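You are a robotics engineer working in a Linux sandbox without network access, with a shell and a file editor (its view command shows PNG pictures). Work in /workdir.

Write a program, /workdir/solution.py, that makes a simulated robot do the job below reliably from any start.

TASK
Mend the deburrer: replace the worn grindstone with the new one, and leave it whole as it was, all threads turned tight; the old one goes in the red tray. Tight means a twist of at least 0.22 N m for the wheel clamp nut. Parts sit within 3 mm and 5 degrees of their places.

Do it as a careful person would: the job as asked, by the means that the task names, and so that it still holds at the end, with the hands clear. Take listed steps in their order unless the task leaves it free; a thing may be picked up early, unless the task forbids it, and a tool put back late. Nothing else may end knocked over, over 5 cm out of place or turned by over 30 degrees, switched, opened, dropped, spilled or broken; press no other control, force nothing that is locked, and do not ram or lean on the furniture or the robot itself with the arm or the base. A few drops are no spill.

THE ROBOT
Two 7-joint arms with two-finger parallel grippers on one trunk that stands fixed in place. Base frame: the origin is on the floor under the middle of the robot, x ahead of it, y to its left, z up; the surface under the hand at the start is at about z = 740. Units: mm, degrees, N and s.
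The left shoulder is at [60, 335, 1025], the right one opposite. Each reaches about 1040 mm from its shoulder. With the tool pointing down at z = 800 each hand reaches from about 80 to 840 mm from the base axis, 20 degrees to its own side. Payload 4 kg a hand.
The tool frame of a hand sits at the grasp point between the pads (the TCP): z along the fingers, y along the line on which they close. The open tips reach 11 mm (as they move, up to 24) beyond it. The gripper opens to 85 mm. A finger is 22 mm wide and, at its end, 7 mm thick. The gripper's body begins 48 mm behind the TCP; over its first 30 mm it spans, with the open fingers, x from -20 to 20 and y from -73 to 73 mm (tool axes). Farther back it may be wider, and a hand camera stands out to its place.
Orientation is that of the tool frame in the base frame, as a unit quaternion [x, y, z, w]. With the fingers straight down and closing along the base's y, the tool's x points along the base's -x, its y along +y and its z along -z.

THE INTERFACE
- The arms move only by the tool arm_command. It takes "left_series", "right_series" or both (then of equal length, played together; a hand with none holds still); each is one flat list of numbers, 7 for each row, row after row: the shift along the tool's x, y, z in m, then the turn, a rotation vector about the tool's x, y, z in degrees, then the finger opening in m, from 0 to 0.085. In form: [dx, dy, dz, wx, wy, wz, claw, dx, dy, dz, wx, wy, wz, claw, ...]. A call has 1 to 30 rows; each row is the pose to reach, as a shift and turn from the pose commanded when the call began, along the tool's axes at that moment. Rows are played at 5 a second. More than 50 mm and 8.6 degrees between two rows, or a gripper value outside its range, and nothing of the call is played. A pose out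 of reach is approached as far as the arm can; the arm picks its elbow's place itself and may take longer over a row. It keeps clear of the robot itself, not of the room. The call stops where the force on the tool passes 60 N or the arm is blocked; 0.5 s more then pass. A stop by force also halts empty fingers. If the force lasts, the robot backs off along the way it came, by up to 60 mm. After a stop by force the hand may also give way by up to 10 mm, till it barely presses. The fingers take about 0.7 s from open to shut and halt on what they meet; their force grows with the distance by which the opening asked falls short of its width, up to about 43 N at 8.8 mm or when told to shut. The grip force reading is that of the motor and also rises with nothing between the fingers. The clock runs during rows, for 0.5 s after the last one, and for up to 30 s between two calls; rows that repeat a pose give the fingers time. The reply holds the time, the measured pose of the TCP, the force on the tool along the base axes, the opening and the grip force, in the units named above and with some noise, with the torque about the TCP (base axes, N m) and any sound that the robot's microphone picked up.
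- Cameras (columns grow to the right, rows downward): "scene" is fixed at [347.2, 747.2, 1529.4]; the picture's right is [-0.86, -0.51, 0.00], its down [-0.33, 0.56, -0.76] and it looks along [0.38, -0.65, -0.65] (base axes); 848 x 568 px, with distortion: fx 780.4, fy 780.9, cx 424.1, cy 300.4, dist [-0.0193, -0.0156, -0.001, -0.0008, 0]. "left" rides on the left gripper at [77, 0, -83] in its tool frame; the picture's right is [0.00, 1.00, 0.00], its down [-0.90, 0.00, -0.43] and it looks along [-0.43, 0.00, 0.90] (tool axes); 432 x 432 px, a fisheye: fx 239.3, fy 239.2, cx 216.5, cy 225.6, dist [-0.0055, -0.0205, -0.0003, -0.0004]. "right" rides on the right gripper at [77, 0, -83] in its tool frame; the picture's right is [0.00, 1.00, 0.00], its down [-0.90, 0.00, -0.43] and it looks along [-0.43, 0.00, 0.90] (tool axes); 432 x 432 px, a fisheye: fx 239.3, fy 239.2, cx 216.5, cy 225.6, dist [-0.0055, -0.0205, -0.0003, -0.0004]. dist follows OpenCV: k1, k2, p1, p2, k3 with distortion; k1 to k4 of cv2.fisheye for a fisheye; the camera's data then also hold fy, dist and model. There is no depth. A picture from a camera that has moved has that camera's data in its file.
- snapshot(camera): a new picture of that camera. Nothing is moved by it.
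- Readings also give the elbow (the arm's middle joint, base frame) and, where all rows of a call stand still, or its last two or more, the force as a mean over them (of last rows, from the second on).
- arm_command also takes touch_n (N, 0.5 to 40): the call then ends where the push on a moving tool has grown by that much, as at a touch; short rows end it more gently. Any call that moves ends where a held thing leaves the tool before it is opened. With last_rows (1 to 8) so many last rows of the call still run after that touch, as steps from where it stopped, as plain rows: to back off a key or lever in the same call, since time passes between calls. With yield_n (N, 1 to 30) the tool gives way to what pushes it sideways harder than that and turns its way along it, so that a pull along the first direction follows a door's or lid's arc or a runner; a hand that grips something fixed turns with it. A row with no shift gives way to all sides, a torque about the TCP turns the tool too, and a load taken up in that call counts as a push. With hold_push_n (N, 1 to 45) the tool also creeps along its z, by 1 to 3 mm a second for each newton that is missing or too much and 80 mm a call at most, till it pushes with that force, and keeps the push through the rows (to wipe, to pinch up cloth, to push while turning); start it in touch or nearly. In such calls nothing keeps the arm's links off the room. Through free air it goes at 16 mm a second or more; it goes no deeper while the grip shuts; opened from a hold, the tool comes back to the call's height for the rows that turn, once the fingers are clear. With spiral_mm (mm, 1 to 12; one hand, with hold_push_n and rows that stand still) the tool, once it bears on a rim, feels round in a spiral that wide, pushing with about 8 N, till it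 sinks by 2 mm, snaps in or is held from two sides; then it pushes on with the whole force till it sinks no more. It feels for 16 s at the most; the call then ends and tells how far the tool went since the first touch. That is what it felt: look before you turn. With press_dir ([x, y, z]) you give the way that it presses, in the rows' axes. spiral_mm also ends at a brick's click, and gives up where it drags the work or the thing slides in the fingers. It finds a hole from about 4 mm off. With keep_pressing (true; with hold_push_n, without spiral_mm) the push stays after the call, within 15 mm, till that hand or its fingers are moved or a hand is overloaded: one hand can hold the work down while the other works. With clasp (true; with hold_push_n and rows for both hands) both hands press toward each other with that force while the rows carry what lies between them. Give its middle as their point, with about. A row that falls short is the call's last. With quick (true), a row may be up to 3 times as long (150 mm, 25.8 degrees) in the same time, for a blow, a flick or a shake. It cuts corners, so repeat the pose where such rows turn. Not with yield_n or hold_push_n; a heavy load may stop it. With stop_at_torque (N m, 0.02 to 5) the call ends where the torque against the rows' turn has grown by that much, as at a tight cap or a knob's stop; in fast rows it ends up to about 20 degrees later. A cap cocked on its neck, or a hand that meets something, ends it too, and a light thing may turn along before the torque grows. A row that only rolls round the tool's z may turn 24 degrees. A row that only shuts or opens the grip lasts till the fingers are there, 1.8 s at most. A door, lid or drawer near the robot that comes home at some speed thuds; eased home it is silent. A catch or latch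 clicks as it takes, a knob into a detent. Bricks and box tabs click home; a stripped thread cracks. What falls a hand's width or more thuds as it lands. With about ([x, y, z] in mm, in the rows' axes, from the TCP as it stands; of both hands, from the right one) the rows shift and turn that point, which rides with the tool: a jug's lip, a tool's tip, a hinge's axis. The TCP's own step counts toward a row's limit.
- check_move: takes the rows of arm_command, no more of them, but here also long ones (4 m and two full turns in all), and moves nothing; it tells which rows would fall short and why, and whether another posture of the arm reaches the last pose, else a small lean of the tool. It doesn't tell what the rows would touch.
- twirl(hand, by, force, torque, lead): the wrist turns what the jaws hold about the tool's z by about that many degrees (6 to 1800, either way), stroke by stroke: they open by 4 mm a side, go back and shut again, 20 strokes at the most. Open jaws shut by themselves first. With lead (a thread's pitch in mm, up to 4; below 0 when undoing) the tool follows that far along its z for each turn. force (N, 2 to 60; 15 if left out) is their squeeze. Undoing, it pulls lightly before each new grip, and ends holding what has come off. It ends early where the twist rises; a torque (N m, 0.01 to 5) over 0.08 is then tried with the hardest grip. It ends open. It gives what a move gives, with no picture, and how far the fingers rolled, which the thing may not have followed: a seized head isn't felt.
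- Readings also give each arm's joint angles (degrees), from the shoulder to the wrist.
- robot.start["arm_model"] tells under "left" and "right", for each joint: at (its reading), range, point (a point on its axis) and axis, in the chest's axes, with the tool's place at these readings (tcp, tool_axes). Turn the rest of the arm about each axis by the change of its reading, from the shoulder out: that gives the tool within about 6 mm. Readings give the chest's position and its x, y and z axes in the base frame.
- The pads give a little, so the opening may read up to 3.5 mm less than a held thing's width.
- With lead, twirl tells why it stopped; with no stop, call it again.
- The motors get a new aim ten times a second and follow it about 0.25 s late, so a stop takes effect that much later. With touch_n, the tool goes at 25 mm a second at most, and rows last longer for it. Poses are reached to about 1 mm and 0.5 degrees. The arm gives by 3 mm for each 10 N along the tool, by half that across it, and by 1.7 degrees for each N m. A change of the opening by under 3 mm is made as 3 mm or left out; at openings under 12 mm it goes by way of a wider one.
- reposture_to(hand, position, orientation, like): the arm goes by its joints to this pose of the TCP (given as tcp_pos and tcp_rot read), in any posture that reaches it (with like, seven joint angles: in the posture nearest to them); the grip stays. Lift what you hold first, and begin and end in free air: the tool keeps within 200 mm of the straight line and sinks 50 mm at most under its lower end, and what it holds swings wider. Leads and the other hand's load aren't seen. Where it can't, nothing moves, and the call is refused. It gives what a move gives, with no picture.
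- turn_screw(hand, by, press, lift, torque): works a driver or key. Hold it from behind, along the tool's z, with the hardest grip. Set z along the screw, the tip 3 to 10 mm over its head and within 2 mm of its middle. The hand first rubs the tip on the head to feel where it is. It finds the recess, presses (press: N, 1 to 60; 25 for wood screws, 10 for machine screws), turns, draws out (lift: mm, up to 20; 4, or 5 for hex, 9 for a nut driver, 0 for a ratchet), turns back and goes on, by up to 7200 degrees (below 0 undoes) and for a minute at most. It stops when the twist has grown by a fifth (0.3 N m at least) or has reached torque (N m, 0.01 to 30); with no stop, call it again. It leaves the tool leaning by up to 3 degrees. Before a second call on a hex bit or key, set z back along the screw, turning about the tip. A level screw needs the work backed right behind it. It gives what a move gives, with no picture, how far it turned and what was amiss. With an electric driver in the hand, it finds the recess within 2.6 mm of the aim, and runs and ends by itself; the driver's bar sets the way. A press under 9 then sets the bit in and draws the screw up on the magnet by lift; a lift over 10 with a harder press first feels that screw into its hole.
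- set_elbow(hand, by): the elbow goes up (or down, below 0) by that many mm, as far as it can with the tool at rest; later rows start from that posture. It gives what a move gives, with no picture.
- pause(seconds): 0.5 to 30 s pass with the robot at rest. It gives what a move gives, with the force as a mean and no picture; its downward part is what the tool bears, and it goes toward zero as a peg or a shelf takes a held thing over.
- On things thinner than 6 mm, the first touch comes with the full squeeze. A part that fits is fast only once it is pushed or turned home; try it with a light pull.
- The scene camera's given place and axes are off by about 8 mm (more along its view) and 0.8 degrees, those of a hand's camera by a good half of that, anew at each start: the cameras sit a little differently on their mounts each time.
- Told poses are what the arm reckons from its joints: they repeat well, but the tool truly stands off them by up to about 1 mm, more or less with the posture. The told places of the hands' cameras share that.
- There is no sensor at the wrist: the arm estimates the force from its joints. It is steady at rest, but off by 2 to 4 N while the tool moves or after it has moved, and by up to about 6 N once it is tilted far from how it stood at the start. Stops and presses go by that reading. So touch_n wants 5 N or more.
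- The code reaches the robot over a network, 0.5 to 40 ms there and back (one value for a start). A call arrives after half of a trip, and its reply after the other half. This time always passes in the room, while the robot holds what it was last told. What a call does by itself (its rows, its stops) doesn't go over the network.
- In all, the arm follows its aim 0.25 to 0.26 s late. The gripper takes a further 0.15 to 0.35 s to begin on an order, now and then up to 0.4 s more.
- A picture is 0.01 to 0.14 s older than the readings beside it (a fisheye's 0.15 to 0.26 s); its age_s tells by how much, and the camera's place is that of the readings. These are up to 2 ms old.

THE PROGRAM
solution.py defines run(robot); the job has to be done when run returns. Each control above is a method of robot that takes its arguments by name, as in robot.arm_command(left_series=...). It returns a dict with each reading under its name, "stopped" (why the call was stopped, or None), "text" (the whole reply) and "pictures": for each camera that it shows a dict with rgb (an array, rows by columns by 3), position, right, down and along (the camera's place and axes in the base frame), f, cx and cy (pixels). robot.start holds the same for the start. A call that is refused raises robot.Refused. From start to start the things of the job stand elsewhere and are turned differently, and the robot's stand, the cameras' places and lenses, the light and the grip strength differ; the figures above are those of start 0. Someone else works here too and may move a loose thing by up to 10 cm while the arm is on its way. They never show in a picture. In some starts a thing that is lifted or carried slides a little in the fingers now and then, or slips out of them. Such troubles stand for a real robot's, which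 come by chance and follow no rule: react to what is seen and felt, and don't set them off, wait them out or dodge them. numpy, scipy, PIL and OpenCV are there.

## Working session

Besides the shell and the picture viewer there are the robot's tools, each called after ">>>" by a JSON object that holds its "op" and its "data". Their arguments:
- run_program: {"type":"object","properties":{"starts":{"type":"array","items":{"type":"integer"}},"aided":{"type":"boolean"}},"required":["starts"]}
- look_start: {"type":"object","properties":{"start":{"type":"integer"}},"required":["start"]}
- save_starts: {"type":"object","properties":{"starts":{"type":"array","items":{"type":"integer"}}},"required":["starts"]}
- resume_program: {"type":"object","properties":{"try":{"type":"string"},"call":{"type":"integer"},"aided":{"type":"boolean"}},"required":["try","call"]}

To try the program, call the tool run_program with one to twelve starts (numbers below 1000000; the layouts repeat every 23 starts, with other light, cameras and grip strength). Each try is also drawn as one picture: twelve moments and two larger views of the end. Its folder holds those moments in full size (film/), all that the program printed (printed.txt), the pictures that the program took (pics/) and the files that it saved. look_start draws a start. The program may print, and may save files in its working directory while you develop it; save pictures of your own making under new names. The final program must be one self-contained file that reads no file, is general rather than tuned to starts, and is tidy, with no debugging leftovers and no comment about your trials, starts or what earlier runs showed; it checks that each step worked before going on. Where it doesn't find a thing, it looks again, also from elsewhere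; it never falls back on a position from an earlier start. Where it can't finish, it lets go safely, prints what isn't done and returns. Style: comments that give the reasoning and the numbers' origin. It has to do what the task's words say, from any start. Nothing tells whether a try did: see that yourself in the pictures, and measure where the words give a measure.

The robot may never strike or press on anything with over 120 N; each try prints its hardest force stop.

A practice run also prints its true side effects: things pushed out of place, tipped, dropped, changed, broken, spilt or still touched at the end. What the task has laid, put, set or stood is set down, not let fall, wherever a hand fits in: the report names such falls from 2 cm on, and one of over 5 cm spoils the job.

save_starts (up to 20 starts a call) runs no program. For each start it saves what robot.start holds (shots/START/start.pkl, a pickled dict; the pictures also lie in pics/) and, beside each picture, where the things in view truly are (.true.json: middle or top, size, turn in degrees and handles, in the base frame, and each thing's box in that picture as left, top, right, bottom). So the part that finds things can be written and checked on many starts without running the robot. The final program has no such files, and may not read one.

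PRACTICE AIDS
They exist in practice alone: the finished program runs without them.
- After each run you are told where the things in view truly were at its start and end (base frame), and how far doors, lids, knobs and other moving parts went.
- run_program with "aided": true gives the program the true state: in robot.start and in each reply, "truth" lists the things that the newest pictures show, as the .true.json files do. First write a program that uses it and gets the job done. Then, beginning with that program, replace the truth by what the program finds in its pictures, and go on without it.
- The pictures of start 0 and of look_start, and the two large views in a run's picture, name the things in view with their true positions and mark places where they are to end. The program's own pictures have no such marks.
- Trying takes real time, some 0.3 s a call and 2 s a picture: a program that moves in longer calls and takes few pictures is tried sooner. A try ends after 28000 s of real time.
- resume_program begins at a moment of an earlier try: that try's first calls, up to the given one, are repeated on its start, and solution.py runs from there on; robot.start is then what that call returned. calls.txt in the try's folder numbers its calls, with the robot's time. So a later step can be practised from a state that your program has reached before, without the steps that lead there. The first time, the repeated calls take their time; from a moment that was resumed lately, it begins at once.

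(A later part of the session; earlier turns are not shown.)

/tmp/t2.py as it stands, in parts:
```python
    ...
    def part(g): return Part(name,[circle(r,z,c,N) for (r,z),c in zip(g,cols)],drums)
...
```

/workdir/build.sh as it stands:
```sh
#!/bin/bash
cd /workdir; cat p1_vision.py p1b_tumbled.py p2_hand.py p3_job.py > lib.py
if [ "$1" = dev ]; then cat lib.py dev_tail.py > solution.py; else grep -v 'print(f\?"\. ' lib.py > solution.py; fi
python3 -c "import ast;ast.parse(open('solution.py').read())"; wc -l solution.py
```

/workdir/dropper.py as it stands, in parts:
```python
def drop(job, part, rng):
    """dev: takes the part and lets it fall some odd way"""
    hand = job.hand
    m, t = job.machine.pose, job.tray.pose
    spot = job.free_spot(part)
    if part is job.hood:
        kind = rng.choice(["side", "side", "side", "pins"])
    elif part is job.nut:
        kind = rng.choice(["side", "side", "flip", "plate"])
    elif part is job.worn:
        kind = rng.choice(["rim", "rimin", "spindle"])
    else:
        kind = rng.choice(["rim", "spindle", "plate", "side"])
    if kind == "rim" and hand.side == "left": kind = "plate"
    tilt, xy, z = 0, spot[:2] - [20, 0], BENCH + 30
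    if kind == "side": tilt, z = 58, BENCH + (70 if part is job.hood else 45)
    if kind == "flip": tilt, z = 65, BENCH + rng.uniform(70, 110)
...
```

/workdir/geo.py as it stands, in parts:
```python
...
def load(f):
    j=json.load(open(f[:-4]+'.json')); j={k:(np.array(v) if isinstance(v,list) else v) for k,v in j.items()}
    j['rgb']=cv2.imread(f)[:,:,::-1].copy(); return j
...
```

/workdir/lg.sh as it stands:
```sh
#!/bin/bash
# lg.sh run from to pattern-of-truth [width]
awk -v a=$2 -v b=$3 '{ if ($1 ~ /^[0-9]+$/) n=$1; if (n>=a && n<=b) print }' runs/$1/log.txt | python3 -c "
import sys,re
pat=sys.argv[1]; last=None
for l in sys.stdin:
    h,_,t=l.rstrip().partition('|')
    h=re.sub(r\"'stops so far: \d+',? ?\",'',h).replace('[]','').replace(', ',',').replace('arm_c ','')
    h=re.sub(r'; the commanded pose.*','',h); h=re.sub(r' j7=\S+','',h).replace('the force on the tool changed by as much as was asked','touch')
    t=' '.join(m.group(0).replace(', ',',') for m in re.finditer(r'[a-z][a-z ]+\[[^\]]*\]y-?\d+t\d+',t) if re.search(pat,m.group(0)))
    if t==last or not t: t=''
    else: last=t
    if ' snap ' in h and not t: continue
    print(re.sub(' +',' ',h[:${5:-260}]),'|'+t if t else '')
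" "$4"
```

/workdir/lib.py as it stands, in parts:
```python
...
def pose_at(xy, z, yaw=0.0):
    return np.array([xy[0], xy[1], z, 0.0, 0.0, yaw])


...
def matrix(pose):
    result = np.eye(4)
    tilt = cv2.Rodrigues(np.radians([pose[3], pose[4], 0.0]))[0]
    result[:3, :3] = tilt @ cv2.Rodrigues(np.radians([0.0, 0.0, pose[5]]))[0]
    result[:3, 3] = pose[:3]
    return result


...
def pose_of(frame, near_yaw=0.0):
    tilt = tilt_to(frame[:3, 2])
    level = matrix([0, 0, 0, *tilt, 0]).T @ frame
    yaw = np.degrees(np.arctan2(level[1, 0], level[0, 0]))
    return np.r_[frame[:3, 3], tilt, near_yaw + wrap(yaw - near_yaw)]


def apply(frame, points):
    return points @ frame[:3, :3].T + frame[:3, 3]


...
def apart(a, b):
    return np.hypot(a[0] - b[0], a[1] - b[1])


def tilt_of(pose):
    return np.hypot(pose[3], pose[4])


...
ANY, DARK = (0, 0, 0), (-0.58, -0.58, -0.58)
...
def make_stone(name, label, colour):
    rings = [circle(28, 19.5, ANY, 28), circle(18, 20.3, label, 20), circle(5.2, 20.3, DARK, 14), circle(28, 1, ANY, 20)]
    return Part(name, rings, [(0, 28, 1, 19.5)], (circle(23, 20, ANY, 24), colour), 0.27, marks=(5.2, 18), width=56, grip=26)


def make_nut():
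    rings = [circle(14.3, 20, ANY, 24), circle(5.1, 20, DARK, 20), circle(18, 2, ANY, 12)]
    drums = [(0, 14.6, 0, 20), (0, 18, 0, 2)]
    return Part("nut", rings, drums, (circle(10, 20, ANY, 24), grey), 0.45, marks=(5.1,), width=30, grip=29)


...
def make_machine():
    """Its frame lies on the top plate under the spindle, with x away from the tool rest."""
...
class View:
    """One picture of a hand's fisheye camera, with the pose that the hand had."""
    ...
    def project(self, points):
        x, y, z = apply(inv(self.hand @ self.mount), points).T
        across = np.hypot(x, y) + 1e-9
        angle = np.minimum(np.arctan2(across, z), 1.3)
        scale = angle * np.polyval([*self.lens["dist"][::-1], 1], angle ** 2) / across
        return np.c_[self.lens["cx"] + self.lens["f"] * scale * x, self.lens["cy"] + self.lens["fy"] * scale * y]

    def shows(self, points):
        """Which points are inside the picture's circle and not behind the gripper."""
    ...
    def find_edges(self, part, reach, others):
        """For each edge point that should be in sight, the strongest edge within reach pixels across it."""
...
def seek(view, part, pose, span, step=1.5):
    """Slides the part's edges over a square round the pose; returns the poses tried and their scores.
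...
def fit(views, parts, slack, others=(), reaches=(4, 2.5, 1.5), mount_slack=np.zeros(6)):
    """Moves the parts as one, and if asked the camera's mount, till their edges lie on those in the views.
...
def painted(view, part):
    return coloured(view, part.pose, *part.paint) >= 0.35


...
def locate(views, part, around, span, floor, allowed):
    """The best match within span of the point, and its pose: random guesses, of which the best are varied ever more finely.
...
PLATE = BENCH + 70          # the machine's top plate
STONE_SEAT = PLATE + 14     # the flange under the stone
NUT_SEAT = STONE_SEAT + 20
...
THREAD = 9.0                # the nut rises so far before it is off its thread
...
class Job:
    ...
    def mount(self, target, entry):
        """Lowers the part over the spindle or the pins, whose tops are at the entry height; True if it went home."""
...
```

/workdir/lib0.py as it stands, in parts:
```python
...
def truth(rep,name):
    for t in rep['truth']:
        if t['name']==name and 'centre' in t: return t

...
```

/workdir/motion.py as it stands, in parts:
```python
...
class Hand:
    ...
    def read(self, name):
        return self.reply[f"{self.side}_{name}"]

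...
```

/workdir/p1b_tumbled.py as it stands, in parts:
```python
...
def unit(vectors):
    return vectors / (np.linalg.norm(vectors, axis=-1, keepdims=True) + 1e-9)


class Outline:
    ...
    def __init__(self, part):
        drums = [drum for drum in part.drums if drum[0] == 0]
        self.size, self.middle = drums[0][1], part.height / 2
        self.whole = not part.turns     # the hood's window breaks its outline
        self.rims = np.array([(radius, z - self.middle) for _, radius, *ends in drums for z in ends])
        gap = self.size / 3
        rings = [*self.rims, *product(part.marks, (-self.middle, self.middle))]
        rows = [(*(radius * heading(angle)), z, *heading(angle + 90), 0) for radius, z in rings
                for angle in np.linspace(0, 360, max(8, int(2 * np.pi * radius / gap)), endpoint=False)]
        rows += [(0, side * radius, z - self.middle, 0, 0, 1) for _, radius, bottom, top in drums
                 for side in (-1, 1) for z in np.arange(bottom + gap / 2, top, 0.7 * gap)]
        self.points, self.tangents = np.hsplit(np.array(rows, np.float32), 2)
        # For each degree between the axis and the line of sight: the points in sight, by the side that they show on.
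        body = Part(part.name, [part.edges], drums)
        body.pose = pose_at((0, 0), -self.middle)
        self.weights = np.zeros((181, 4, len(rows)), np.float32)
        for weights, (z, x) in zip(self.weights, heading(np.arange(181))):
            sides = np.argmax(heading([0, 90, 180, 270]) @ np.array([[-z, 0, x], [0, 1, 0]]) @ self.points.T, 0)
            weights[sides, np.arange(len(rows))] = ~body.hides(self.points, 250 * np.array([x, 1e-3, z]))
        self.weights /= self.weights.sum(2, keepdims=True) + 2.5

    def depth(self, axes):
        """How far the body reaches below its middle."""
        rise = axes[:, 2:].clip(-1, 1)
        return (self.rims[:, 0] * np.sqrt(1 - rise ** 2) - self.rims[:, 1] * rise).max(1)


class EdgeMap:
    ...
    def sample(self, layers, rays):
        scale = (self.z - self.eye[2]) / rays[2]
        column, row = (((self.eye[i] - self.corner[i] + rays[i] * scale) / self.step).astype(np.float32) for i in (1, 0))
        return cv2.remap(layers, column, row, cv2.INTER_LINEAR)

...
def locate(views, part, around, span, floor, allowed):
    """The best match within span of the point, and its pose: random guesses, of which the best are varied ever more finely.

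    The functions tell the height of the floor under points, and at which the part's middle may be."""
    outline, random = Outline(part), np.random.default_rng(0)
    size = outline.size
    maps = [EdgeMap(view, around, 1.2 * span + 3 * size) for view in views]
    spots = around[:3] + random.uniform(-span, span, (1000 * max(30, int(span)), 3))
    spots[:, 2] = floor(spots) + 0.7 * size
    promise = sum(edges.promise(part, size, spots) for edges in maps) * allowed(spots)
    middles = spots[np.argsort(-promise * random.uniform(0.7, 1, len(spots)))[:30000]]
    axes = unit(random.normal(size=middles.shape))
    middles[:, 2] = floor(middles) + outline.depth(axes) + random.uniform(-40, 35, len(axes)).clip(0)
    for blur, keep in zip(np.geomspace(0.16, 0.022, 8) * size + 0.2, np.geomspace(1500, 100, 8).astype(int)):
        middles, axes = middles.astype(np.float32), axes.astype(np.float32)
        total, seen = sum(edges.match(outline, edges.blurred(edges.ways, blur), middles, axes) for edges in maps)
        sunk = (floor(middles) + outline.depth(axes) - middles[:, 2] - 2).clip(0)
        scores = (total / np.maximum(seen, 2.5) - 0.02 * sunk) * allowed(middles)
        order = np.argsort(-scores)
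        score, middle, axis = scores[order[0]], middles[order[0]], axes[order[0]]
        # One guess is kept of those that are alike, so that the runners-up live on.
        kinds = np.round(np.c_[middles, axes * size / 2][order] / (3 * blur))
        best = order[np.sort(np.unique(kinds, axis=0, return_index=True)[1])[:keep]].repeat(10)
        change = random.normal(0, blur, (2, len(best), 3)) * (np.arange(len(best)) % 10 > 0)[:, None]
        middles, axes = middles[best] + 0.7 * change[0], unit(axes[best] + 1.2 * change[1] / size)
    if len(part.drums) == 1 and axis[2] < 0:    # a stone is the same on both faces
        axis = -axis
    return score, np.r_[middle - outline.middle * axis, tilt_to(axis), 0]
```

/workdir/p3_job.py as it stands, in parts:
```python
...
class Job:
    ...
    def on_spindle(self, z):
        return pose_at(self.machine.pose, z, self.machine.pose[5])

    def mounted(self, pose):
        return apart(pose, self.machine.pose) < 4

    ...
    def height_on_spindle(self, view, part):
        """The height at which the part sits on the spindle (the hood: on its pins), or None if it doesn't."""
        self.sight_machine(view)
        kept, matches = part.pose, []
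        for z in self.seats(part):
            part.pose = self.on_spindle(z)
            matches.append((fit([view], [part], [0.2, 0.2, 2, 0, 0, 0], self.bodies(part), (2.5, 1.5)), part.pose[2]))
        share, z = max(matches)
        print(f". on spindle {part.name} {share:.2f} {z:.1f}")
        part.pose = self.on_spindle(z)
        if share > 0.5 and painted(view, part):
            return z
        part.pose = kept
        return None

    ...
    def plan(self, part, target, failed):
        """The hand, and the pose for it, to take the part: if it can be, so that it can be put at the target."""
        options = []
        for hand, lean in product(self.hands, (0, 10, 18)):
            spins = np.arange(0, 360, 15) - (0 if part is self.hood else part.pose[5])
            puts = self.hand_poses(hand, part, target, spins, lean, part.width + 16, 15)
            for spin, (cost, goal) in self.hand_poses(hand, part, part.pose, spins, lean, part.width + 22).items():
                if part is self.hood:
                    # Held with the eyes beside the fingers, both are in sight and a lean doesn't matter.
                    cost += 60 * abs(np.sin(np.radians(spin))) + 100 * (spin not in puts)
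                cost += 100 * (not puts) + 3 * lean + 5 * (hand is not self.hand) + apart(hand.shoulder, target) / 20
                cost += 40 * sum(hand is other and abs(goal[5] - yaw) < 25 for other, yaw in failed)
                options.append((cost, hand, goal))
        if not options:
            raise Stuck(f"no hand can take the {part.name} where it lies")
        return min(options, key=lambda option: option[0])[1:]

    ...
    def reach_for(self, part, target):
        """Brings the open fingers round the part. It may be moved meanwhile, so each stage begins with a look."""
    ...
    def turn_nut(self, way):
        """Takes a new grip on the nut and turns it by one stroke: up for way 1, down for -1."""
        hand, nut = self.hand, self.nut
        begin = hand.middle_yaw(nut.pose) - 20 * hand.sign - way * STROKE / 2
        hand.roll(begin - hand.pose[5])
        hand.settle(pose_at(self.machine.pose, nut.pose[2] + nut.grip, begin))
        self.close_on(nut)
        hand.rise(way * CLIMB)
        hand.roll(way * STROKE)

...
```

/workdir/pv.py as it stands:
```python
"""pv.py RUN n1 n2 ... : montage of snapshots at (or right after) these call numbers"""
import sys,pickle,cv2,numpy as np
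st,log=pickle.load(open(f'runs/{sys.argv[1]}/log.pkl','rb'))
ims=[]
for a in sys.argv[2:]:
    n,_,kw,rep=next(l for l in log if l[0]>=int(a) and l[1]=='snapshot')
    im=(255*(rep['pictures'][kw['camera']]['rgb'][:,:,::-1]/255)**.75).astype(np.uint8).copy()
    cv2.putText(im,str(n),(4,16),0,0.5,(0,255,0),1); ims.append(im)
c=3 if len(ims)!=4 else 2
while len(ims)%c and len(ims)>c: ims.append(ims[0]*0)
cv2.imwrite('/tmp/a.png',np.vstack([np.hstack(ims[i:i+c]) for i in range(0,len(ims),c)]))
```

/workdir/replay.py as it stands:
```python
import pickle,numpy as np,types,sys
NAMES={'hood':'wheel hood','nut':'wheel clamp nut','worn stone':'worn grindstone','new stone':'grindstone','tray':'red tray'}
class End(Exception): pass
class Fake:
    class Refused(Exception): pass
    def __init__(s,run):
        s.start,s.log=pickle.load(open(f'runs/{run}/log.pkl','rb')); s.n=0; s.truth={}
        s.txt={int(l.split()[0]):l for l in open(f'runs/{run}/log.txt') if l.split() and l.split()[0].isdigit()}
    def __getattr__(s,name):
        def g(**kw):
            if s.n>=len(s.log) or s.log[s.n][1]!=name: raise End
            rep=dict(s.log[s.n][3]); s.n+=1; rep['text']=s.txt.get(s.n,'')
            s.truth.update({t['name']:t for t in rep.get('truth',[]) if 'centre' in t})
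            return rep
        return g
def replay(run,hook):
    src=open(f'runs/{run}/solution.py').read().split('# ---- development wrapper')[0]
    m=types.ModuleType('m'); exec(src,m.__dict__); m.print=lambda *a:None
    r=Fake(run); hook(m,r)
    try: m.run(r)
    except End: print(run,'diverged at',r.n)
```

```bash
cd /workdir && cat > t13.py <<'E'
from lib import *
import pickle,collections
D=pickle.load(open('spindle.pkl','rb'))
R=collections.defaultdict(list)
for run,n,(l,h,o,m),mp,on in D:
    v=View(l,pose_of(h),o,m); mach=make_machine(); mach.pose=mp
    if on['hood']: continue
    others=[mach]
    for k in ('worn stone','new stone'):
        if on[k]:
            s=make_stone(k,ANY,grey); s.pose=pose_at(mp,STONE_SEAT); others.append(s)
    nut=make_nut(); best=[]
    for z in np.arange(NUT_SEAT,NUT_SEAT+THREAD+1,1.5):
        nut.pose=pose_at(mp,z)
        share=fit([v],[nut],[0.2,0.2,2,0,0,0],others,(2.5,1.5))
        idx,pix,nor,cnt=v.find_edges(nut,1.5,others)
        e=np.abs(((v.project(apply(matrix(nut.pose),nut.edges[idx,:3]))-pix)*nor).sum(1))<1
        best.append((share,(e&(idx<24)).sum()/24,(e&(idx>=24)&(idx<44)).sum()/20,(e&(idx>=44)).sum()/12,nut.pose[2]))
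    b=max(best)
    R[(bool(on['nut']),'worn' if on['worn stone'] else 'new' if on['new stone'] else 'bare')].append(b+(max(x[1] for x in best),))
for k,a in R.items():
    a=np.array(a); print(k,len(a),'min',a.min(0).round(2),'max',a.max(0).round(2),'p5/95',np.percentile(a[:,1],[5,95]).round(2))
E
python3 t13.py
```

```text
(True, 'worn') 44 min [6.7000e-01 7.5000e-01 6.0000e-01 2.5000e-01 8.4374e+02 7.5000e-01] max [9.400e-01 1.000e+00 1.000e+00 6.700e-01 8.447e+02 1.000e+00] p5/95 [0.79 1.  ]
(False, 'worn') 71 min [2.3000e-01 1.7000e-01 0.0000e+00 8.0000e-02 8.4198e+02 2.5000e-01] max [6.5000e-01 7.1000e-01 5.5000e-01 6.7000e-01 8.5455e+02 7.5000e-01] p5/95 [0.25 0.67]
(False, 'bare') 24 min [2.7000e-01 1.2000e-01 0.0000e+00 8.0000e-02 8.4062e+02 1.7000e-01] max [6.7000e-01 5.8000e-01 4.5000e-01 3.3000e-01 8.5226e+02 5.8000e-01] p5/95 [0.12 0.49]
(False, 'new') 19 min [2.7000e-01 1.2000e-01 5.0000e-02 8.0000e-02 8.4179e+02 2.9000e-01] max [4.4000e-01 4.2000e-01 3.0000e-01 6.7000e-01 8.4554e+02 5.0000e-01] p5/95 [0.2  0.42]
(True, 'new') 171 min [2.0000e-01 0.0000e+00 0.0000e+00 1.7000e-01 8.4376e+02 0.0000e+00] max [9.800e-01 1.000e+00 1.000e+00 6.700e-01 8.541e+02 1.000e+00] p5/95 [0.71 1.  ]
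```

```bash
cd /workdir && python3 - <<'E'
s=open('t13.py').read()
s=s.replace("b=max(best)\n","b=max(best)\n    nut.pose=pose_at(mp,b[4]); sk=seek(v,nut,nut.pose,1.5,0.75)[1].max(); sk2=seek(v,nut,nut.pose,1.5)[1].max(); b=(b[0],b[1],sk,sk2,sk*b[0])\n    if on['nut'] and b[0]<0.6: print(run,n,np.round(b,2),on,h[:3,3].round())\n")
s=s.replace("print(k,len(a)","np.set_printoptions(suppress=True); print(np.percentile(a,[3,97],axis=0).round(2)); print(k,len(a)")
open('t13.py','w').write(s)
E
python3 t13.py
```

```text
020_start52 353 [0.2 0.  0.  0.  0. ] {'hood': None, 'nut': 854.0, 'worn stone': None, 'new stone': 834.0, 'tray': None} [389. 128. 949.]
[[0.75 0.76 0.42 0.31 0.3  0.76]
 [0.92 1.   0.78 0.74 0.71 1.  ]]
(True, 'worn') 44 min [0.67 0.75 0.38 0.25 0.28 0.75] max [0.94 1.   0.8  0.74 0.72 1.  ] p5/95 [0.79 1.  ]
[[ 0.29  0.25 -0.21 -0.31 -0.09  0.3 ]
 [ 0.62  0.7   0.07  0.16  0.03  0.71]]
(False, 'worn') 71 min [ 0.23  0.17 -0.24 -0.33 -0.1   0.25] max [0.65 0.71 0.08 0.18 0.03 0.75] p5/95 [0.25 0.67]
[[ 0.27  0.12 -0.2  -0.3  -0.06  0.2 ]
 [ 0.47  0.53  0.13  0.19  0.08  0.55]]
(False, 'bare') 24 min [ 0.27  0.12 -0.2  -0.38 -0.06  0.17] max [0.67 0.58 0.36 0.42 0.24 0.58] p5/95 [0.12 0.49]
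[[ 0.27  0.17 -0.21 -0.2  -0.07  0.29]
 [ 0.41  0.42  0.38  0.38  0.13  0.48]]
(False, 'new') 19 min [ 0.27  0.12 -0.22 -0.2  -0.07  0.29] max [0.44 0.42 0.47 0.59 0.18 0.5 ] p5/95 [0.2  0.42]
[[0.73 0.67 0.51 0.4  0.39 0.71]
 [0.96 1.   0.92 0.89 0.88 1.  ]]
(True, 'new') 171 min [0.2 0.  0.  0.  0.  0. ] max [0.98 1.   0.95 0.91 0.92 1.  ] p5/95 [0.71 1.  ]
```

```bash
cd /workdir && ./lg.sh 020_start52 345 358 'hood' 160 | cut -c1-200; python3 - <<'E'
import pickle,numpy as np
D=pickle.load(open('/workdir/spindle.pkl','rb'))
print([(r,n) for r,n,v,mp,on in D if not any(on.values())])
E
```

```text
346 snap left  |wheel hood[388,129,783]y-90t0
>> . again hood [ 0.3 0.3 0. 0. 0. -0.2] 
347 599.3 l [388.0,129.0,831.5] [0.0,-0.2,0.5] F[0.0,0.6,-1.0] w23.9 e[215,201,1394]  |wheel hood[388,129,784]y-90t0
>> . in hand hood 0.76 [ 0. -0.3 0. 0. 0. 0.1] 
350 602.6 l [387.9,129.0,865.7] [-0.1,-0.3,0.5] F[-0.7,0.0,-0.8] w0.0 e[194,217,1407] {'touch_n': 25} ['stopped in row 8 (left hand): the held thing left the to |wheel hood[371,132,783]y-92t0
>> The hood slipped; looking for it. 
351 604.5 l [388.6,128.6,949.4] [0.1,-0.2,-7.0] F[-1.2,1.0,-0.8] w85.1 e[154,255,1428]  
>> . machine 0.26 [ 0.14 1.58 0. 0. 0. -0.22] 
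>> . on spindle hood 0.10 808.3 
354 607.9 l [369.7,131.7,877.8] [0.1,0.6,-2.6] F[-1.2,-0.3,-0.4] w85.1 e[179,228,1415]  
>> . again hood [ 0.1 0.1 0. 0. 0. -0.1] 
357 610.7 l [371.1,132.4,866.8] [0.1,-0.2,-2.1] F[-0.6,1.2,0.4] w46.5 e[184,224,1413]  
358 612.8 l [370.4,131.4,831.3] [-0.2,0.2,-2.2] F[-0.7,0.0,-0.6] w46.5 e[210,210,1399] {'touch_n': 15}  
[('020_start52', 205), ('020_start53', 203), ('021_start70', 197), ('021_start70', 203), ('021_start70', 206), ('021_start70', 212), ('021_start70', 215), ('021_start70', 221), ('021_start70', 224), ('021_start70', 230), ('021_start70', 233), ('021_start70', 239), ('021_start70', 242), ('021_start70', 248), ('021_start70', 251), ('021_start70', 257), ('021_start70', 260), ('021_start70', 266), ('021_start70', 269), ('021_start70', 275), ('021_start70', 278), ('021_start70', 284), ('021_start70', 287), ('023_start0', 386)]
```

```bash
cd /workdir && cat > t14.py <<'E'
from lib import *
import pickle,collections
np.set_printoptions(suppress=True)
D=pickle.load(open('spindle.pkl','rb'))
R=collections.defaultdict(list)
mk={'hood': make_hood, 'nut': make_nut, 'worn stone': lambda: make_stone("worn stone", (0.6, 0.75, 0), grey), 'new stone': lambda: make_stone("new stone", (0, 0.85, 0.5), pink)}
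for run,n,(l,h,o,m),mp,on in D:
    v=View(l,pose_of(h),o,m); mach=make_machine(); mach.pose=mp
    if apart(h[:3,3],mp)>40: continue
    for name in ('hood','worn stone','new stone'):
        if name!='hood' and (on['hood'] or on['nut'] or (not on[name] and (on['worn stone'] or on['new stone']))): continue
        p=mk[name](); p.pose=pose_at(mp,PLATE if name=='hood' else STONE_SEAT,mp[5])
        share=fit([v],[p],[0.2,0.2,2,0,0,0],[mach],(2.5,1.5))
        sk=seek(v,p,p.pose,1.5,0.75)[1].max()
        R[name,bool(on[name])].append((share,sk,share*sk,painted(v,p)))
for k,a in sorted(R.items()):
    a=np.array(a); print(k,len(a),'min',a.min(0).round(2),'max',a.max(0).round(2))
E
python3 t14.py
```

```text
('hood', False) 305 min [ 0.03 -0.32 -0.04  0.  ] max [0.24 0.43 0.07 0.  ]
('hood', True) 65 min [0.56 0.66 0.37 1.  ] max [0.82 0.9  0.62 1.  ]
('new stone', False) 1 min [0.26 0.07 0.02 0.  ] max [0.26 0.07 0.02 0.  ]
('new stone', True) 19 min [0.88 0.76 0.7  1.  ] max [0.98 0.9  0.84 1.  ]
('worn stone', False) 1 min [0.28 0.07 0.02 1.  ] max [0.28 0.07 0.02 1.  ]
('worn stone', True) 71 min [0.78 0.34 0.28 1.  ] max [0.98 0.81 0.8  1.  ]
```

```bash
cd /workdir && python3 - <<'E'
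def sub(f,a,b):
    s=open(f).read(); assert s.count(a)==1,(f,a,s.count(a)); open(f,'w').write(s.replace(a,b))
sub('p1b_tumbled.py',"""        self.whole = not part.turns     # the hood's window breaks its outline
""","""        self.whole = not part.turns     # the hood's window breaks its outline,
        self.give = 2 if self.whole else 18     # and lying on it, the hood is that much lower
""")
sub('p1b_tumbled.py',"- middles[:, 2] - 2).clip(0)","- middles[:, 2] - outline.give).clip(0)")
sub('p1b_tumbled.py',"outline.depth(axes) + random.uniform(-40, 35, len(axes)).clip(0)","outline.depth(axes) + random.uniform(-40, 35, len(axes)).clip(0)\n    middles[:, 2] -= random.uniform(-outline.give, outline.give, len(axes)).clip(0)")
sub('p3_job.py',"""        print(f". on spindle {part.name} {share:.2f} {z:.1f}")
        part.pose = self.on_spindle(z)
        if share > 0.5 and painted(view, part):
""","""        part.pose = self.on_spindle(z)
        # The bare stud over a stone's label has faint edges much like the nut's, so they have to be clear too.
        clarity = seek(view, part, part.pose, 1.5, 0.75)[1].max()
        print(f". on spindle {part.name} {share:.2f} {clarity:.2f} {z:.1f}")
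        if share > 0.5 and share * clarity > 0.2 and painted(view, part):
""")
sub('p3_job.py',"""        options = []
        for hand, lean in product(self.hands, (0, 10, 18)):
""","""        options = []
        # A lean lets an arm reach farther, but the nut is turned by an upright hand.
        for hand, lean in product(self.hands, [0] if part is self.nut and self.mounted(part.pose) else [0, 10, 18]):
""")
sub('p3_job.py',"""        hand, nut = self.hand, self.nut
        hand.asked = nut.width + 14
        for _ in range(14):
""","""        if tilt_of(self.hand.pose) > 3:
            self.reach_for(self.nut, lambda: self.nut.pose)
        hand, nut = self.hand, self.nut
        hand.asked = nut.width + 14
        for _ in range(14):
""")
E
./build.sh dev; python3 t10.py hood
```

```text
1494 solution.py
0 hood t 90 d 51|0.30 e5 t88 p0.8|0.31 e2 t90 p1.0|0.16 e87 t62 p0.0 3s
1 hood t 90 d 320|0.34 e3 t91 p0.6|0.31 e3 t94 p1.0|0.22 e99 t116 p0.1 3s
2 hood t 90 d 287|0.41 e2 t93 p0.7|0.30 e2 t93 p0.9|0.17 e142 t94 p0.0 3s
3 hood t 54 d 43|0.36 e3 t54 p0.9|0.34 e2 t54 p0.9|0.16 e88 t59 p0.0 3s
4 hood t 90 d 72|0.29 e2 t85 p0.8|0.33 e3 t90 p1.0|0.17 e99 t60 p0.0 3s
5 hood t 90 d 93|0.25 e26 t154 p0.7|0.29 e2 t88 p0.9|0.15 e88 t103 p0.0 3s
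6 hood t 90 d 52|0.30 e6 t90 p0.9|0.29 e23 t93 p0.5|0.18 e89 t109 p0.0 3s
7 hood t 90 d 15|0.35 e1 t91 p0.9|0.32 e1 t89 p0.9|0.18 e99 t111 p0.0 3s
8 hood t 75 d 293|0.29 e2 t76 p0.6|0.38 e3 t78 p0.8|0.17 e74 t88 p0.7 3s
9 hood t141 d 44|0.45 e2 t139 p1.0|0.42 e1 t141 p1.0|0.15 e97 t111 p0.1 3s
```

```bash
cd /workdir && cat > t15.py <<'E'
"""adds near-view sets of dropper runs to near.pkl"""
from replay import *
import glob,pickle,os
D=pickle.load(open('near.pkl','rb')) if os.path.exists('near.pkl') else []
for run in sys.argv[1:]:
    def hook(m,r):
        f=m.locate
        def g(views,part,around,span,floor,allowed):
            if span==28 and NAMES[part.name] in r.truth:
                P=np.array([[0,0,0.]]); 
                D.append((run,r.n,part.name,np.array(around),r.truth[NAMES[part.name]],[(v.lens,v.hand.copy(),v.opening,v.mount.copy()) for v in views],floor.__self__.machine.pose.copy(),floor.__self__.tray.pose.copy()))
            return f(views,part,around,span,floor,allowed)
        m.locate=g
    try: replay(run,hook)
    except Exception as e: print(run,repr(e))
pickle.dump(D,open('near.pkl','wb')); print(len(D))
E
(python3 t15.py 023_start0 023_start1 023_start2 023_start3 023_start4 023_start5; python3 - <<'E'
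import pickle,numpy as np
D=pickle.load(open('near.pkl','rb'))
for run,name,last,t,V,B in pickle.load(open('tumbled.pkl','rb')):
    D.append((f'022_{run}',0,name,np.array(t['centre'],float)+[6,-5,0],t,V[3:],B['machine'],B['tray']))
pickle.dump(D,open('near.pkl','wb')); print(len(D))
E
)
cat > t16.py <<'E'
from lib import *
import lib,pickle,time,sys
D=pickle.load(open('near.pkl','rb'))
def make(name): return {'hood': make_hood, 'nut': make_nut, 'worn stone': lambda: make_stone("worn stone", (0.6, 0.75, 0), grey), 'new stone': lambda: make_stone("new stone", (0, 0.85, 0.5), pink)}[name]()
rng0=np.random.default_rng
for run,n,name,around,t,V,m,tr in D:
    if len(sys.argv)>1 and sys.argv[1] not in name: continue
    if t['tilt']<5 or np.linalg.norm(around-t['centre'])>30: continue
    views=[View(l,pose_of(h),o,mm) for l,h,o,mm in V]; part=make(name); c=np.array(t['centre'],float)
    def floor(P): return np.where((abs(P[:,0]-m[0]-2.5)<78)&(abs(P[:,1]-m[1])<85),810,np.where((abs(P[:,0]-tr[0])<60)&(abs(P[:,1]-tr[1])<75),744,740))
    out=f"{run} {name[:4]} t{t['tilt']:3}"
    for seed in range(4):
        np.random.default_rng=lambda s:rng0(seed)
        s,part.pose=locate(views,part,around,28,floor,lambda P:np.ones(len(P),bool))
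        out+=f"|{s:.2f} e{np.linalg.norm(part.middle-c):.0f} t{tilt_of(part.pose):.0f}"
    print(out)
E
python3 t16.py hood
```

```text
18
54
023_start0 hood t 90|0.31 e3 t90|0.30 e0 t92|0.29 e3 t89|0.30 e1 t90
023_start1 hood t112|0.33 e2 t110|0.33 e4 t110|0.34 e3 t106|0.33 e2 t112
023_start1 hood t 75|0.42 e2 t75|0.43 e2 t74|0.43 e2 t74|0.44 e2 t74
023_start2 hood t 90|0.30 e4 t93|0.34 e2 t91|0.33 e2 t91|0.32 e3 t92
023_start3 hood t141|0.39 e2 t138|0.38 e2 t143|0.40 e2 t143|0.39 e2 t138
023_start4 hood t 90|0.32 e3 t88|0.33 e3 t90|0.34 e1 t88|0.32 e1 t89
022_0 hood t 90|0.29 e3 t88|0.31 e3 t89|0.29 e5 t87|0.30 e2 t87
022_1 hood t 90|0.31 e2 t88|0.31 e2 t93|0.32 e3 t93|0.31 e2 t93
022_2 hood t 90|0.31 e2 t87|0.31 e2 t90|0.33 e2 t90|0.31 e2 t90
022_3 hood t 54|0.35 e2 t52|0.34 e1 t51|0.34 e1 t51|0.35 e2 t53
022_4 hood t 90|0.33 e3 t89|0.34 e2 t89|0.33 e2 t88|0.32 e1 t90
022_5 hood t 90|0.31 e2 t90|0.34 e1 t90|0.33 e4 t90|0.33 e2 t88
022_6 hood t 90|0.30 e1 t89|0.30 e2 t88|0.28 e23 t93|0.28 e23 t92
022_7 hood t 90|0.32 e2 t89|0.32 e2 t90|0.32 e0 t89|0.32 e3 t88
022_8 hood t 75|0.38 e1 t75|0.37 e4 t78|0.36 e4 t75|0.38 e1 t74
022_9 hood t141|0.41 e1 t140|0.43 e1 t139|0.43 e1 t140|0.42 e1 t139
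```

```bash
cd /workdir && python3 - <<'E'
def sub(f,a,b):
    s=open(f).read(); assert s.count(a)==1,(f,a,s.count(a)); open(f,'w').write(s.replace(a,b))
sub('p1b_tumbled.py',"""unit(axes[best] + 1.2 * change[1] / size)
""","""unit(axes[best] + 1.2 * change[1] / size)
        # End for end, the main drum looks the same; so that is tried too.
        middles[1::5] += (outline.rims[0, 1] + outline.rims[1, 1]) * axes[1::5]
        axes[1::5] *= -1
""")
E
./build.sh dev; python3 t16.py
```

```text
1497 solution.py
023_start0 hood t 90|0.29 e1 t92|0.27 e3 t90|0.27 e4 t86|0.27 e4 t91
023_start0 worn t 50|0.48 e1 t49|0.46 e0 t48|0.46 e0 t47|0.47 e1 t47
023_start0 new  t180|0.55 e1 t3|0.54 e1 t4|0.54 e1 t3|0.55 e2 t4
023_start1 hood t112|0.34 e2 t109|0.33 e2 t110|0.32 e1 t110|0.32 e2 t110
023_start1 hood t 75|0.42 e2 t77|0.43 e2 t75|0.43 e0 t74|0.44 e1 t73
023_start2 hood t 90|0.32 e3 t91|0.32 e3 t91|0.30 e4 t91|0.32 e3 t91
023_start3 hood t141|0.39 e1 t139|0.39 e2 t145|0.39 e1 t139|0.39 e1 t143
023_start4 hood t 90|0.32 e1 t87|0.32 e3 t90|0.33 e2 t91|0.32 e3 t88
023_start4 worn t180|0.60 e2 t3|0.59 e2 t1|0.58 e2 t4|0.60 e2 t0
022_0 hood t 90|0.29 e2 t86|0.31 e2 t88|0.30 e2 t89|0.32 e2 t89
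022_0 nut t101|0.27 e2 t87|0.27 e3 t87|0.27 e3 t87|0.26 e2 t91
022_1 hood t 90|0.31 e2 t89|0.30 e3 t94|0.30 e4 t93|0.32 e2 t92
022_2 hood t 90|0.29 e4 t88|0.32 e3 t90|0.29 e2 t93|0.30 e2 t93
022_2 worn t 48|0.47 e1 t48|0.45 e2 t45|0.46 e2 t47|0.47 e2 t48
022_3 hood t 54|0.34 e3 t52|0.33 e3 t51|0.34 e2 t51|0.35 e2 t53
022_3 nut t101|0.30 e1 t100|0.30 e1 t101|0.30 e1 t100|0.29 e1 t98
022_4 hood t 90|0.33 e3 t90|0.33 e2 t88|0.35 e2 t89|0.33 e1 t90
022_4 nut t101|0.27 e1 t96|0.27 e2 t100|0.27 e2 t100|0.26 e1 t100
022_5 hood t 90|0.34 e1 t91|0.32 e1 t91|0.32 e1 t88|0.33 e3 t89
022_5 nut t180|0.39 e2 t178|0.39 e0 t174|0.39 e1 t180|0.37 e1 t172
022_5 worn t 44|0.48 e1 t44|0.47 e1 t43|0.46 e1 t46|0.46 e1 t46
022_6 hood t 90|0.29 e2 t90|0.30 e23 t93|0.29 e2 t90|0.28 e3 t89
022_6 nut t180|0.39 e2 t173|0.40 e1 t174|0.38 e2 t173|0.39 e1 t173
022_6 worn t 51|0.44 e2 t50|0.45 e2 t50|0.45 e1 t50|0.45 e1 t51
022_7 hood t 90|0.27 e3 t92|0.33 e1 t89|0.32 e1 t88|0.31 e2 t90
022_8 hood t 75|0.39 e2 t76|0.38 e2 t78|0.37 e3 t76|0.36 e4 t77
022_9 hood t141|0.39 e2 t141|0.42 e1 t140|0.41 e2 t142|0.43 e1 t140
022_9 worn t 44|0.45 e2 t43|0.44 e2 t42|0.45 e2 t42|0.45 e1 t42
```

```bash
cd /workdir && python3 - <<'E'
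def sub(f,a,b):
    s=open(f).read(); assert s.count(a)==1,(f,a,s.count(a)); open(f,'w').write(s.replace(a,b))
sub('p1b_tumbled.py',"""        # End for end, the main drum looks the same; so that is tried too.
        middles[1::5] += (outline.rims[0, 1] + outline.rims[1, 1]) * axes[1::5]
        axes[1::5] *= -1
""","")
sub('p1b_tumbled.py',"""        axis = -axis
""","""        axis = -axis
    if part.turns and abs(axis[2]) < 0.4:       # on its side the hood's outline is alike end for end, but its knob is black
        body = middle + outline.rims[:2, 1].mean() * axis
        knobs = body + np.outer([1, -1], axis) * (outline.rims[2:, 1].mean() - outline.rims[:2, 1].mean())
        light = sum(np.log(view.sample(view.project(knobs)[None])[0].max(1) + 8) * view.shows(knobs).all() for view in views)
        if light[1] < light[0] - 0.5:
            middle, axis = 2 * body - middle, -axis
""")
E
./build.sh dev; python3 t16.py hood; python3 t10.py hood
```

```text
1500 solution.py
023_start0 hood t 90|0.31 e3 t90|0.30 e0 t92|0.29 e3 t89|0.30 e1 t90
023_start1 hood t112|0.33 e2 t110|0.33 e4 t110|0.34 e3 t106|0.33 e2 t112
023_start1 hood t 75|0.42 e2 t75|0.43 e2 t74|0.43 e2 t74|0.44 e2 t74
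023_start2 hood t 90|0.30 e4 t93|0.34 e2 t91|0.33 e2 t91|0.32 e3 t92
023_start3 hood t141|0.39 e2 t138|0.38 e2 t143|0.40 e2 t143|0.39 e2 t138
023_start4 hood t 90|0.32 e3 t88|0.33 e3 t90|0.34 e1 t88|0.32 e1 t89
022_0 hood t 90|0.29 e3 t88|0.31 e3 t89|0.29 e5 t87|0.30 e2 t87
022_1 hood t 90|0.31 e2 t88|0.31 e2 t93|0.32 e3 t93|0.31 e2 t93
022_2 hood t 90|0.31 e2 t87|0.31 e2 t90|0.33 e2 t90|0.31 e2 t90
022_3 hood t 54|0.35 e2 t52|0.34 e1 t51|0.34 e1 t51|0.35 e2 t53
022_4 hood t 90|0.33 e3 t89|0.34 e2 t89|0.33 e2 t88|0.32 e1 t90
022_5 hood t 90|0.31 e2 t90|0.34 e1 t90|0.33 e4 t90|0.33 e2 t88
022_6 hood t 90|0.30 e1 t89|0.30 e2 t88|0.28 e2 t87|0.28 e4 t88
022_7 hood t 90|0.32 e2 t89|0.32 e2 t90|0.32 e0 t89|0.32 e3 t88
022_8 hood t 75|0.38 e1 t75|0.37 e4 t78|0.36 e4 t75|0.38 e1 t74
022_9 hood t141|0.41 e1 t140|0.43 e1 t139|0.43 e1 t140|0.42 e1 t139
0 hood t 90 d 51|0.30 e5 t88 p0.8|0.31 e2 t90 p1.0|0.16 e87 t62 p0.0 3s
1 hood t 90 d 320|0.34 e3 t91 p0.6|0.31 e3 t94 p1.0|0.22 e99 t116 p0.1 3s
2 hood t 90 d 287|0.41 e2 t93 p0.7|0.30 e2 t93 p0.9|0.17 e156 t86 p0.0 3s
3 hood t 54 d 43|0.36 e3 t54 p0.9|0.34 e2 t54 p0.9|0.16 e88 t59 p0.0 2s
4 hood t 90 d 72|0.29 e2 t85 p0.8|0.33 e3 t90 p1.0|0.17 e99 t60 p0.0 2s
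5 hood t 90 d 93|0.25 e26 t154 p0.7|0.29 e2 t88 p0.9|0.15 e88 t103 p0.0 3s
6 hood t 90 d 52|0.30 e6 t90 p0.9|0.29 e3 t87 p0.9|0.18 e106 t71 p0.0 3s
7 hood t 90 d 15|0.35 e1 t91 p0.9|0.32 e1 t89 p0.9|0.18 e115 t69 p0.0 2s
8 hood t 75 d 293|0.29 e2 t76 p0.6|0.38 e3 t78 p0.8|0.17 e74 t88 p0.7 2s
9 hood t141 d 44|0.45 e2 t139 p1.0|0.42 e1 t141 p1.0|0.15 e117 t69 p0.0 2s
```

```bash
cd /workdir && python3 - <<'E'
def sub(f,a,b):
    s=open(f).read(); assert s.count(a)==1,(f,a,s.count(a)); open(f,'w').write(s.replace(a,b))
sub('dropper.py','''kind = rng.choice(["side", "side", "side", "pins"])''','''kind = rng.choice(["none", "pins", "pins"])
        if kind == "none": return''')
sub('dropper.py','''["side", "side", "flip", "plate"]''','''["side", "spindle", "spindle", "flip", "plate"]''')
E
cat lib.py dropper.py dev_tail.py > solution.py
```

```text
(no output)
```

>>> {"op": "run_program", "data": {"starts": [5,6,7,8,9,10,11,12], "aided": true}}

```text
start 5: the program ran to its end; ended at 924 s after 520 calls; force stops 0; side effects: none; picture: runs/024_start5/film.png
truly, at the start (base frame, mm): grindstone middle [591.0, 231.0, 750.0], turned 175.0 degrees; wheel hood middle [655.0, -40.0, 853.0], turned -90.0 degrees; worn grindstone middle [655.0, -40.0, 834.0], turned -90.0 degrees; red tray top [650.0, -280.0, 744.0], turned -90.0 degrees; red tray middle [650.0, -280.0, 755.0], turned -90.0 degrees
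truly, at the end (base frame, mm): grindstone middle [655.0, -40.0, 834.0], turned -21.0 degrees; wheel hood middle [471.0, 48.0, 783.0], turned -90.0 degrees; wheel clamp nut middle [470.0, -128.0, 750.0], turned 17.0 degrees; worn grindstone middle [650.0, -280.0, 754.0], turned -89.0 degrees; red tray top [650.0, -280.0, 744.0], turned -90.0 degrees; red tray middle [650.0, -280.0, 755.0], turned -90.0 degrees; deburrer leaflet middle [939.0, 239.0, 873.0], turned -93.0 degrees
66 dropping hood pins 4
69 The hood slipped; looking for it.
220 dropping nut flip 65
223 The nut slipped; looking for it.
311 dropping worn stone rimin 0
314 The worn stone slipped; looking for it.
374 The new stone slipped; looking for it.
408 dropping new stone plate 8
411 The new stone slipped; looking for it.
478 The new stone slipped; looking for it.
520 The deburrer has its new stone and is whole again; the worn stone lies in the tray.

start 6: the program ran to its end; ended at 796 s after 434 calls; force stops 0; side effects: none; picture: runs/024_start6/film.png
truly, at the start (base frame, mm): grindstone middle [478.0, 274.0, 750.0], turned -11.0 degrees; wheel hood middle [555.0, 10.0, 853.0], turned -90.0 degrees; wheel clamp nut middle [555.0, 10.0, 854.0], turned -90.0 degrees; worn grindstone middle [555.0, 10.0, 834.0], turned -90.0 degrees; red tray top [550.0, -230.0, 744.0], turned -90.0 degrees; red tray middle [550.0, -230.0, 755.0], turned -90.0 degrees; deburrer leaflet middle [788.0, 285.0, 873.0], turned -103.0 degrees
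truly, at the end (base frame, mm): grindstone middle [521.0, -16.0, 838.0], turned 69.0 degrees; wheel hood middle [387.0, 130.0, 783.0], turned -90.0 degrees; wheel clamp nut middle [371.0, -79.0, 750.0], turned 118.0 degrees; worn grindstone middle [551.0, -230.0, 754.0], turned -51.0 degrees; red tray top [550.0, -230.0, 744.0], turned -90.0 degrees; red tray middle [550.0, -230.0, 755.0], turned -90.0 degrees; deburrer leaflet middle [788.0, 285.0, 873.0], turned -103.0 degrees
143 dropping nut side 58
146 The nut slipped; looking for it.
308 dropping worn stone rimin 0
311 The worn stone slipped; looking for it.
408 dropping new stone plate 7
411 The new stone slipped; looking for it.
432 Stopped: no hand can take the new stone as it lies. Not done: fit the new stone.

start 7: the program ran to its end; ended at 446 s after 232 calls; force stops 1, the hardest at 60 N; side effects: none; picture: runs/024_start7/film.png
truly, at the start (base frame, mm): grindstone middle [770.0, 213.0, 750.0], turned -175.0 degrees; wheel hood middle [655.0, 10.0, 853.0], turned -90.0 degrees; worn grindstone middle [655.0, 10.0, 834.0], turned -90.0 degrees; red tray top [650.0, -230.0, 744.0], turned -90.0 degrees
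truly, at the end (base frame, mm): grindstone middle [770.0, 213.0, 750.0], turned -175.0 degrees; wheel hood middle [486.0, 129.0, 783.0], turned -89.0 degrees; wheel clamp nut middle [465.0, -42.0, 757.0], turned 125.0 degrees; worn grindstone middle [655.0, 10.0, 834.0], turned -88.0 degrees; red tray top [650.0, -230.0, 744.0], turned -90.0 degrees; red tray middle [650.0, -230.0, 755.0], turned -90.0 degrees
147 dropping nut plate 24
150 The nut slipped; looking for it.
180 The nut slipped; looking for it.
230 Stopped: the left hand was stopped on its way: stopped in row 23 (left hand): the force on the tool passed its limit at 60 N (the readings are from after the stop); the commanded pose is now the measured one. Not done: take the nut off, put the worn stone in the tray, fit the new stone.

start 8: the program ran to its end; ended at 136 s after 92 calls; force stops 0; side effects: none; picture: runs/024_start8/film.png
truly, at the start (base frame, mm): grindstone middle [695.0, 130.0, 750.0], turned -73.0 degrees; wheel hood middle [655.0, -40.0, 853.0], turned -90.0 degrees; wheel clamp nut middle [655.0, -40.0, 854.0], turned -90.0 degrees; worn grindstone middle [655.0, -40.0, 834.0], turned -90.0 degrees; red tray top [650.0, -280.0, 744.0], turned -90.0 degrees; red tray middle [650.0, -280.0, 755.0], turned -90.0 degrees
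truly, at the end (base frame, mm): grindstone middle [695.0, 130.0, 750.0], turned -73.0 degrees; wheel hood middle [774.0, -37.0, 781.0], turned -34.0 degrees; wheel clamp nut middle [655.0, -40.0, 854.0], turned -90.0 degrees; worn grindstone middle [655.0, -40.0, 834.0], turned -90.0 degrees; red tray top [650.0, -280.0, 744.0], turned -90.0 degrees; deburrer leaflet middle [915.0, 219.0, 873.0], turned -108.0 degrees; red tray middle [650.0, -280.0, 755.0], turned -90.0 degrees
66 dropping hood pins 5
69 The hood slipped; looking for it.
90 Stopped: no hand can take the hood as it lies. Not done: take the hood off, take the nut off, put the worn stone in the tray, fit the new stone.

start 9: the program ran to its end; ended at 587 s after 321 calls; force stops 0; side effects: none; picture: runs/024_start9/film.png
truly, at the start (base frame, mm): grindstone middle [751.0, 137.0, 750.0], turned 33.0 degrees; wheel hood middle [655.0, -40.0, 853.0], turned -90.0 degrees; wheel clamp nut middle [655.0, -40.0, 854.0], turned -90.0 degrees; worn grindstone middle [655.0, -40.0, 834.0], turned -90.0 degrees; red tray top [650.0, -280.0, 744.0], turned -90.0 degrees; red tray middle [650.0, -280.0, 755.0], turned -90.0 degrees
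truly, at the end (base frame, mm): grindstone middle [751.0, 137.0, 750.0], turned 33.0 degrees; wheel hood middle [457.0, -96.0, 783.0], turned -90.0 degrees; wheel clamp nut middle [681.0, -142.0, 757.0], turned -118.0 degrees; worn grindstone middle [655.0, -40.0, 834.0], turned -88.0 degrees; red tray top [650.0, -280.0, 744.0], turned -90.0 degrees; red tray middle [650.0, -280.0, 755.0], turned -90.0 degrees; deburrer leaflet middle [985.0, 202.0, 873.0], turned -87.0 degrees
66 dropping hood pins 5
69 The hood slipped; looking for it.
226 dropping nut spindle 0
229 The nut slipped; looking for it.
319 Stopped: no hand can take the nut as it lies. Not done: take the nut off, put the worn stone in the tray, fit the new stone.

start 10: the program ran to its end; ended at 678 s after 395 calls; force stops 0; side effects: none; picture: runs/024_start10/film.png
truly, at the start (base frame, mm): grindstone middle [596.0, 270.0, 750.0], turned -12.0 degrees; wheel hood middle [655.0, 10.0, 853.0], turned -90.0 degrees; wheel clamp nut middle [655.0, 10.0, 854.0], turned -90.0 degrees; worn grindstone middle [655.0, 10.0, 834.0], turned -90.0 degrees; red tray top [650.0, -230.0, 744.0], turned -90.0 degrees; red tray middle [650.0, -230.0, 755.0], turned -90.0 degrees
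truly, at the end (base frame, mm): grindstone middle [655.0, 10.0, 834.0], turned -13.0 degrees; wheel hood middle [488.0, 130.0, 783.0], turned -89.0 degrees; wheel clamp nut middle [454.0, -46.0, 750.0], turned -14.0 degrees; worn grindstone middle [651.0, -230.0, 754.0], turned 178.0 degrees; red tray top [650.0, -230.0, 744.0], turned -90.0 degrees; red tray middle [650.0, -230.0, 755.0], turned -90.0 degrees; deburrer leaflet middle [972.0, 237.0, 873.0], turned -95.0 degrees
145 dropping nut side 58
148 The nut slipped; looking for it.
256 dropping worn stone rim 0
259 The worn stone slipped; looking for it.
347 dropping new stone side 58
350 The new stone slipped; looking for it.
395 The deburrer has its new stone and is whole again; the worn stone lies in the tray.

start 11: the program ran to its end; ended at 919 s after 521 calls; force stops 0; side effects: none; picture: runs/024_start11/film.png
truly, at the start (base frame, mm): grindstone middle [599.0, 287.0, 750.0], turned 16.0 degrees; wheel hood middle [655.0, 60.0, 853.0], turned -90.0 degrees; wheel clamp nut middle [655.0, 60.0, 854.0], turned -90.0 degrees; worn grindstone middle [655.0, 60.0, 834.0], turned -90.0 degrees; red tray top [650.0, -180.0, 744.0], turned -90.0 degrees; red tray middle [650.0, -180.0, 755.0], turned -90.0 degrees
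truly, at the end (base frame, mm): grindstone middle [655.0, 60.0, 834.0], turned 74.0 degrees; wheel hood middle [488.0, 180.0, 783.0], turned -90.0 degrees; wheel clamp nut middle [454.0, 4.0, 750.0], turned -8.0 degrees; worn grindstone middle [648.0, -180.0, 754.0], turned -165.0 degrees; red tray top [650.0, -180.0, 744.0], turned -90.0 degrees; red tray middle [650.0, -180.0, 755.0], turned -90.0 degrees; deburrer leaflet middle [980.0, 317.0, 873.0], turned -92.0 degrees
71 dropping hood pins 1
74 The hood slipped; looking for it.
235 dropping nut spindle 0
238 The nut slipped; looking for it.
269 The nut slipped; looking for it.
406 dropping worn stone spindle 0
409 The worn stone slipped; looking for it.
476 dropping new stone plate 23
479 The new stone slipped; looking for it.
521 The deburrer has its new stone and is whole again; the worn stone lies in the tray.

start 12: the program ran to its end; ended at 1329 s after 702 calls; force stops 0; side effects: none; picture: runs/024_start12/film.png
truly, at the start (base frame, mm): grindstone middle [675.0, 102.0, 750.0], turned 32.0 degrees; wheel hood middle [555.0, -90.0, 853.0], turned -90.0 degrees; wheel clamp nut middle [555.0, -90.0, 854.0], turned -90.0 degrees; worn grindstone middle [555.0, -90.0, 834.0], turned -90.0 degrees; red tray top [550.0, -330.0, 744.0], turned -90.0 degrees; red tray middle [550.0, -330.0, 755.0], turned -90.0 degrees
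truly, at the end (base frame, mm): grindstone middle [555.0, -90.0, 834.0], turned -136.0 degrees; wheel hood middle [371.0, -179.0, 783.0], turned -90.0 degrees; wheel clamp nut middle [370.0, -3.0, 750.0], turned -166.0 degrees; worn grindstone middle [551.0, -330.0, 754.0], turned -151.0 degrees; red tray top [550.0, -330.0, 744.0], turned -90.0 degrees; red tray middle [550.0, -330.0, 755.0], turned -90.0 degrees; deburrer leaflet middle [926.0, 157.0, 873.0], turned -95.0 degrees
65 dropping hood pins 2
68 The hood slipped; looking for it.
217 dropping nut spindle 0
220 The nut slipped; looking for it.
493 dropping worn stone rimin 0
496 The worn stone slipped; looking for it.
591 The new stone slipped; looking for it.
624 dropping new stone spindle 0
627 The new stone slipped; looking for it.
702 The deburrer has its new stone and is whole again; the worn stone lies in the tray.
```

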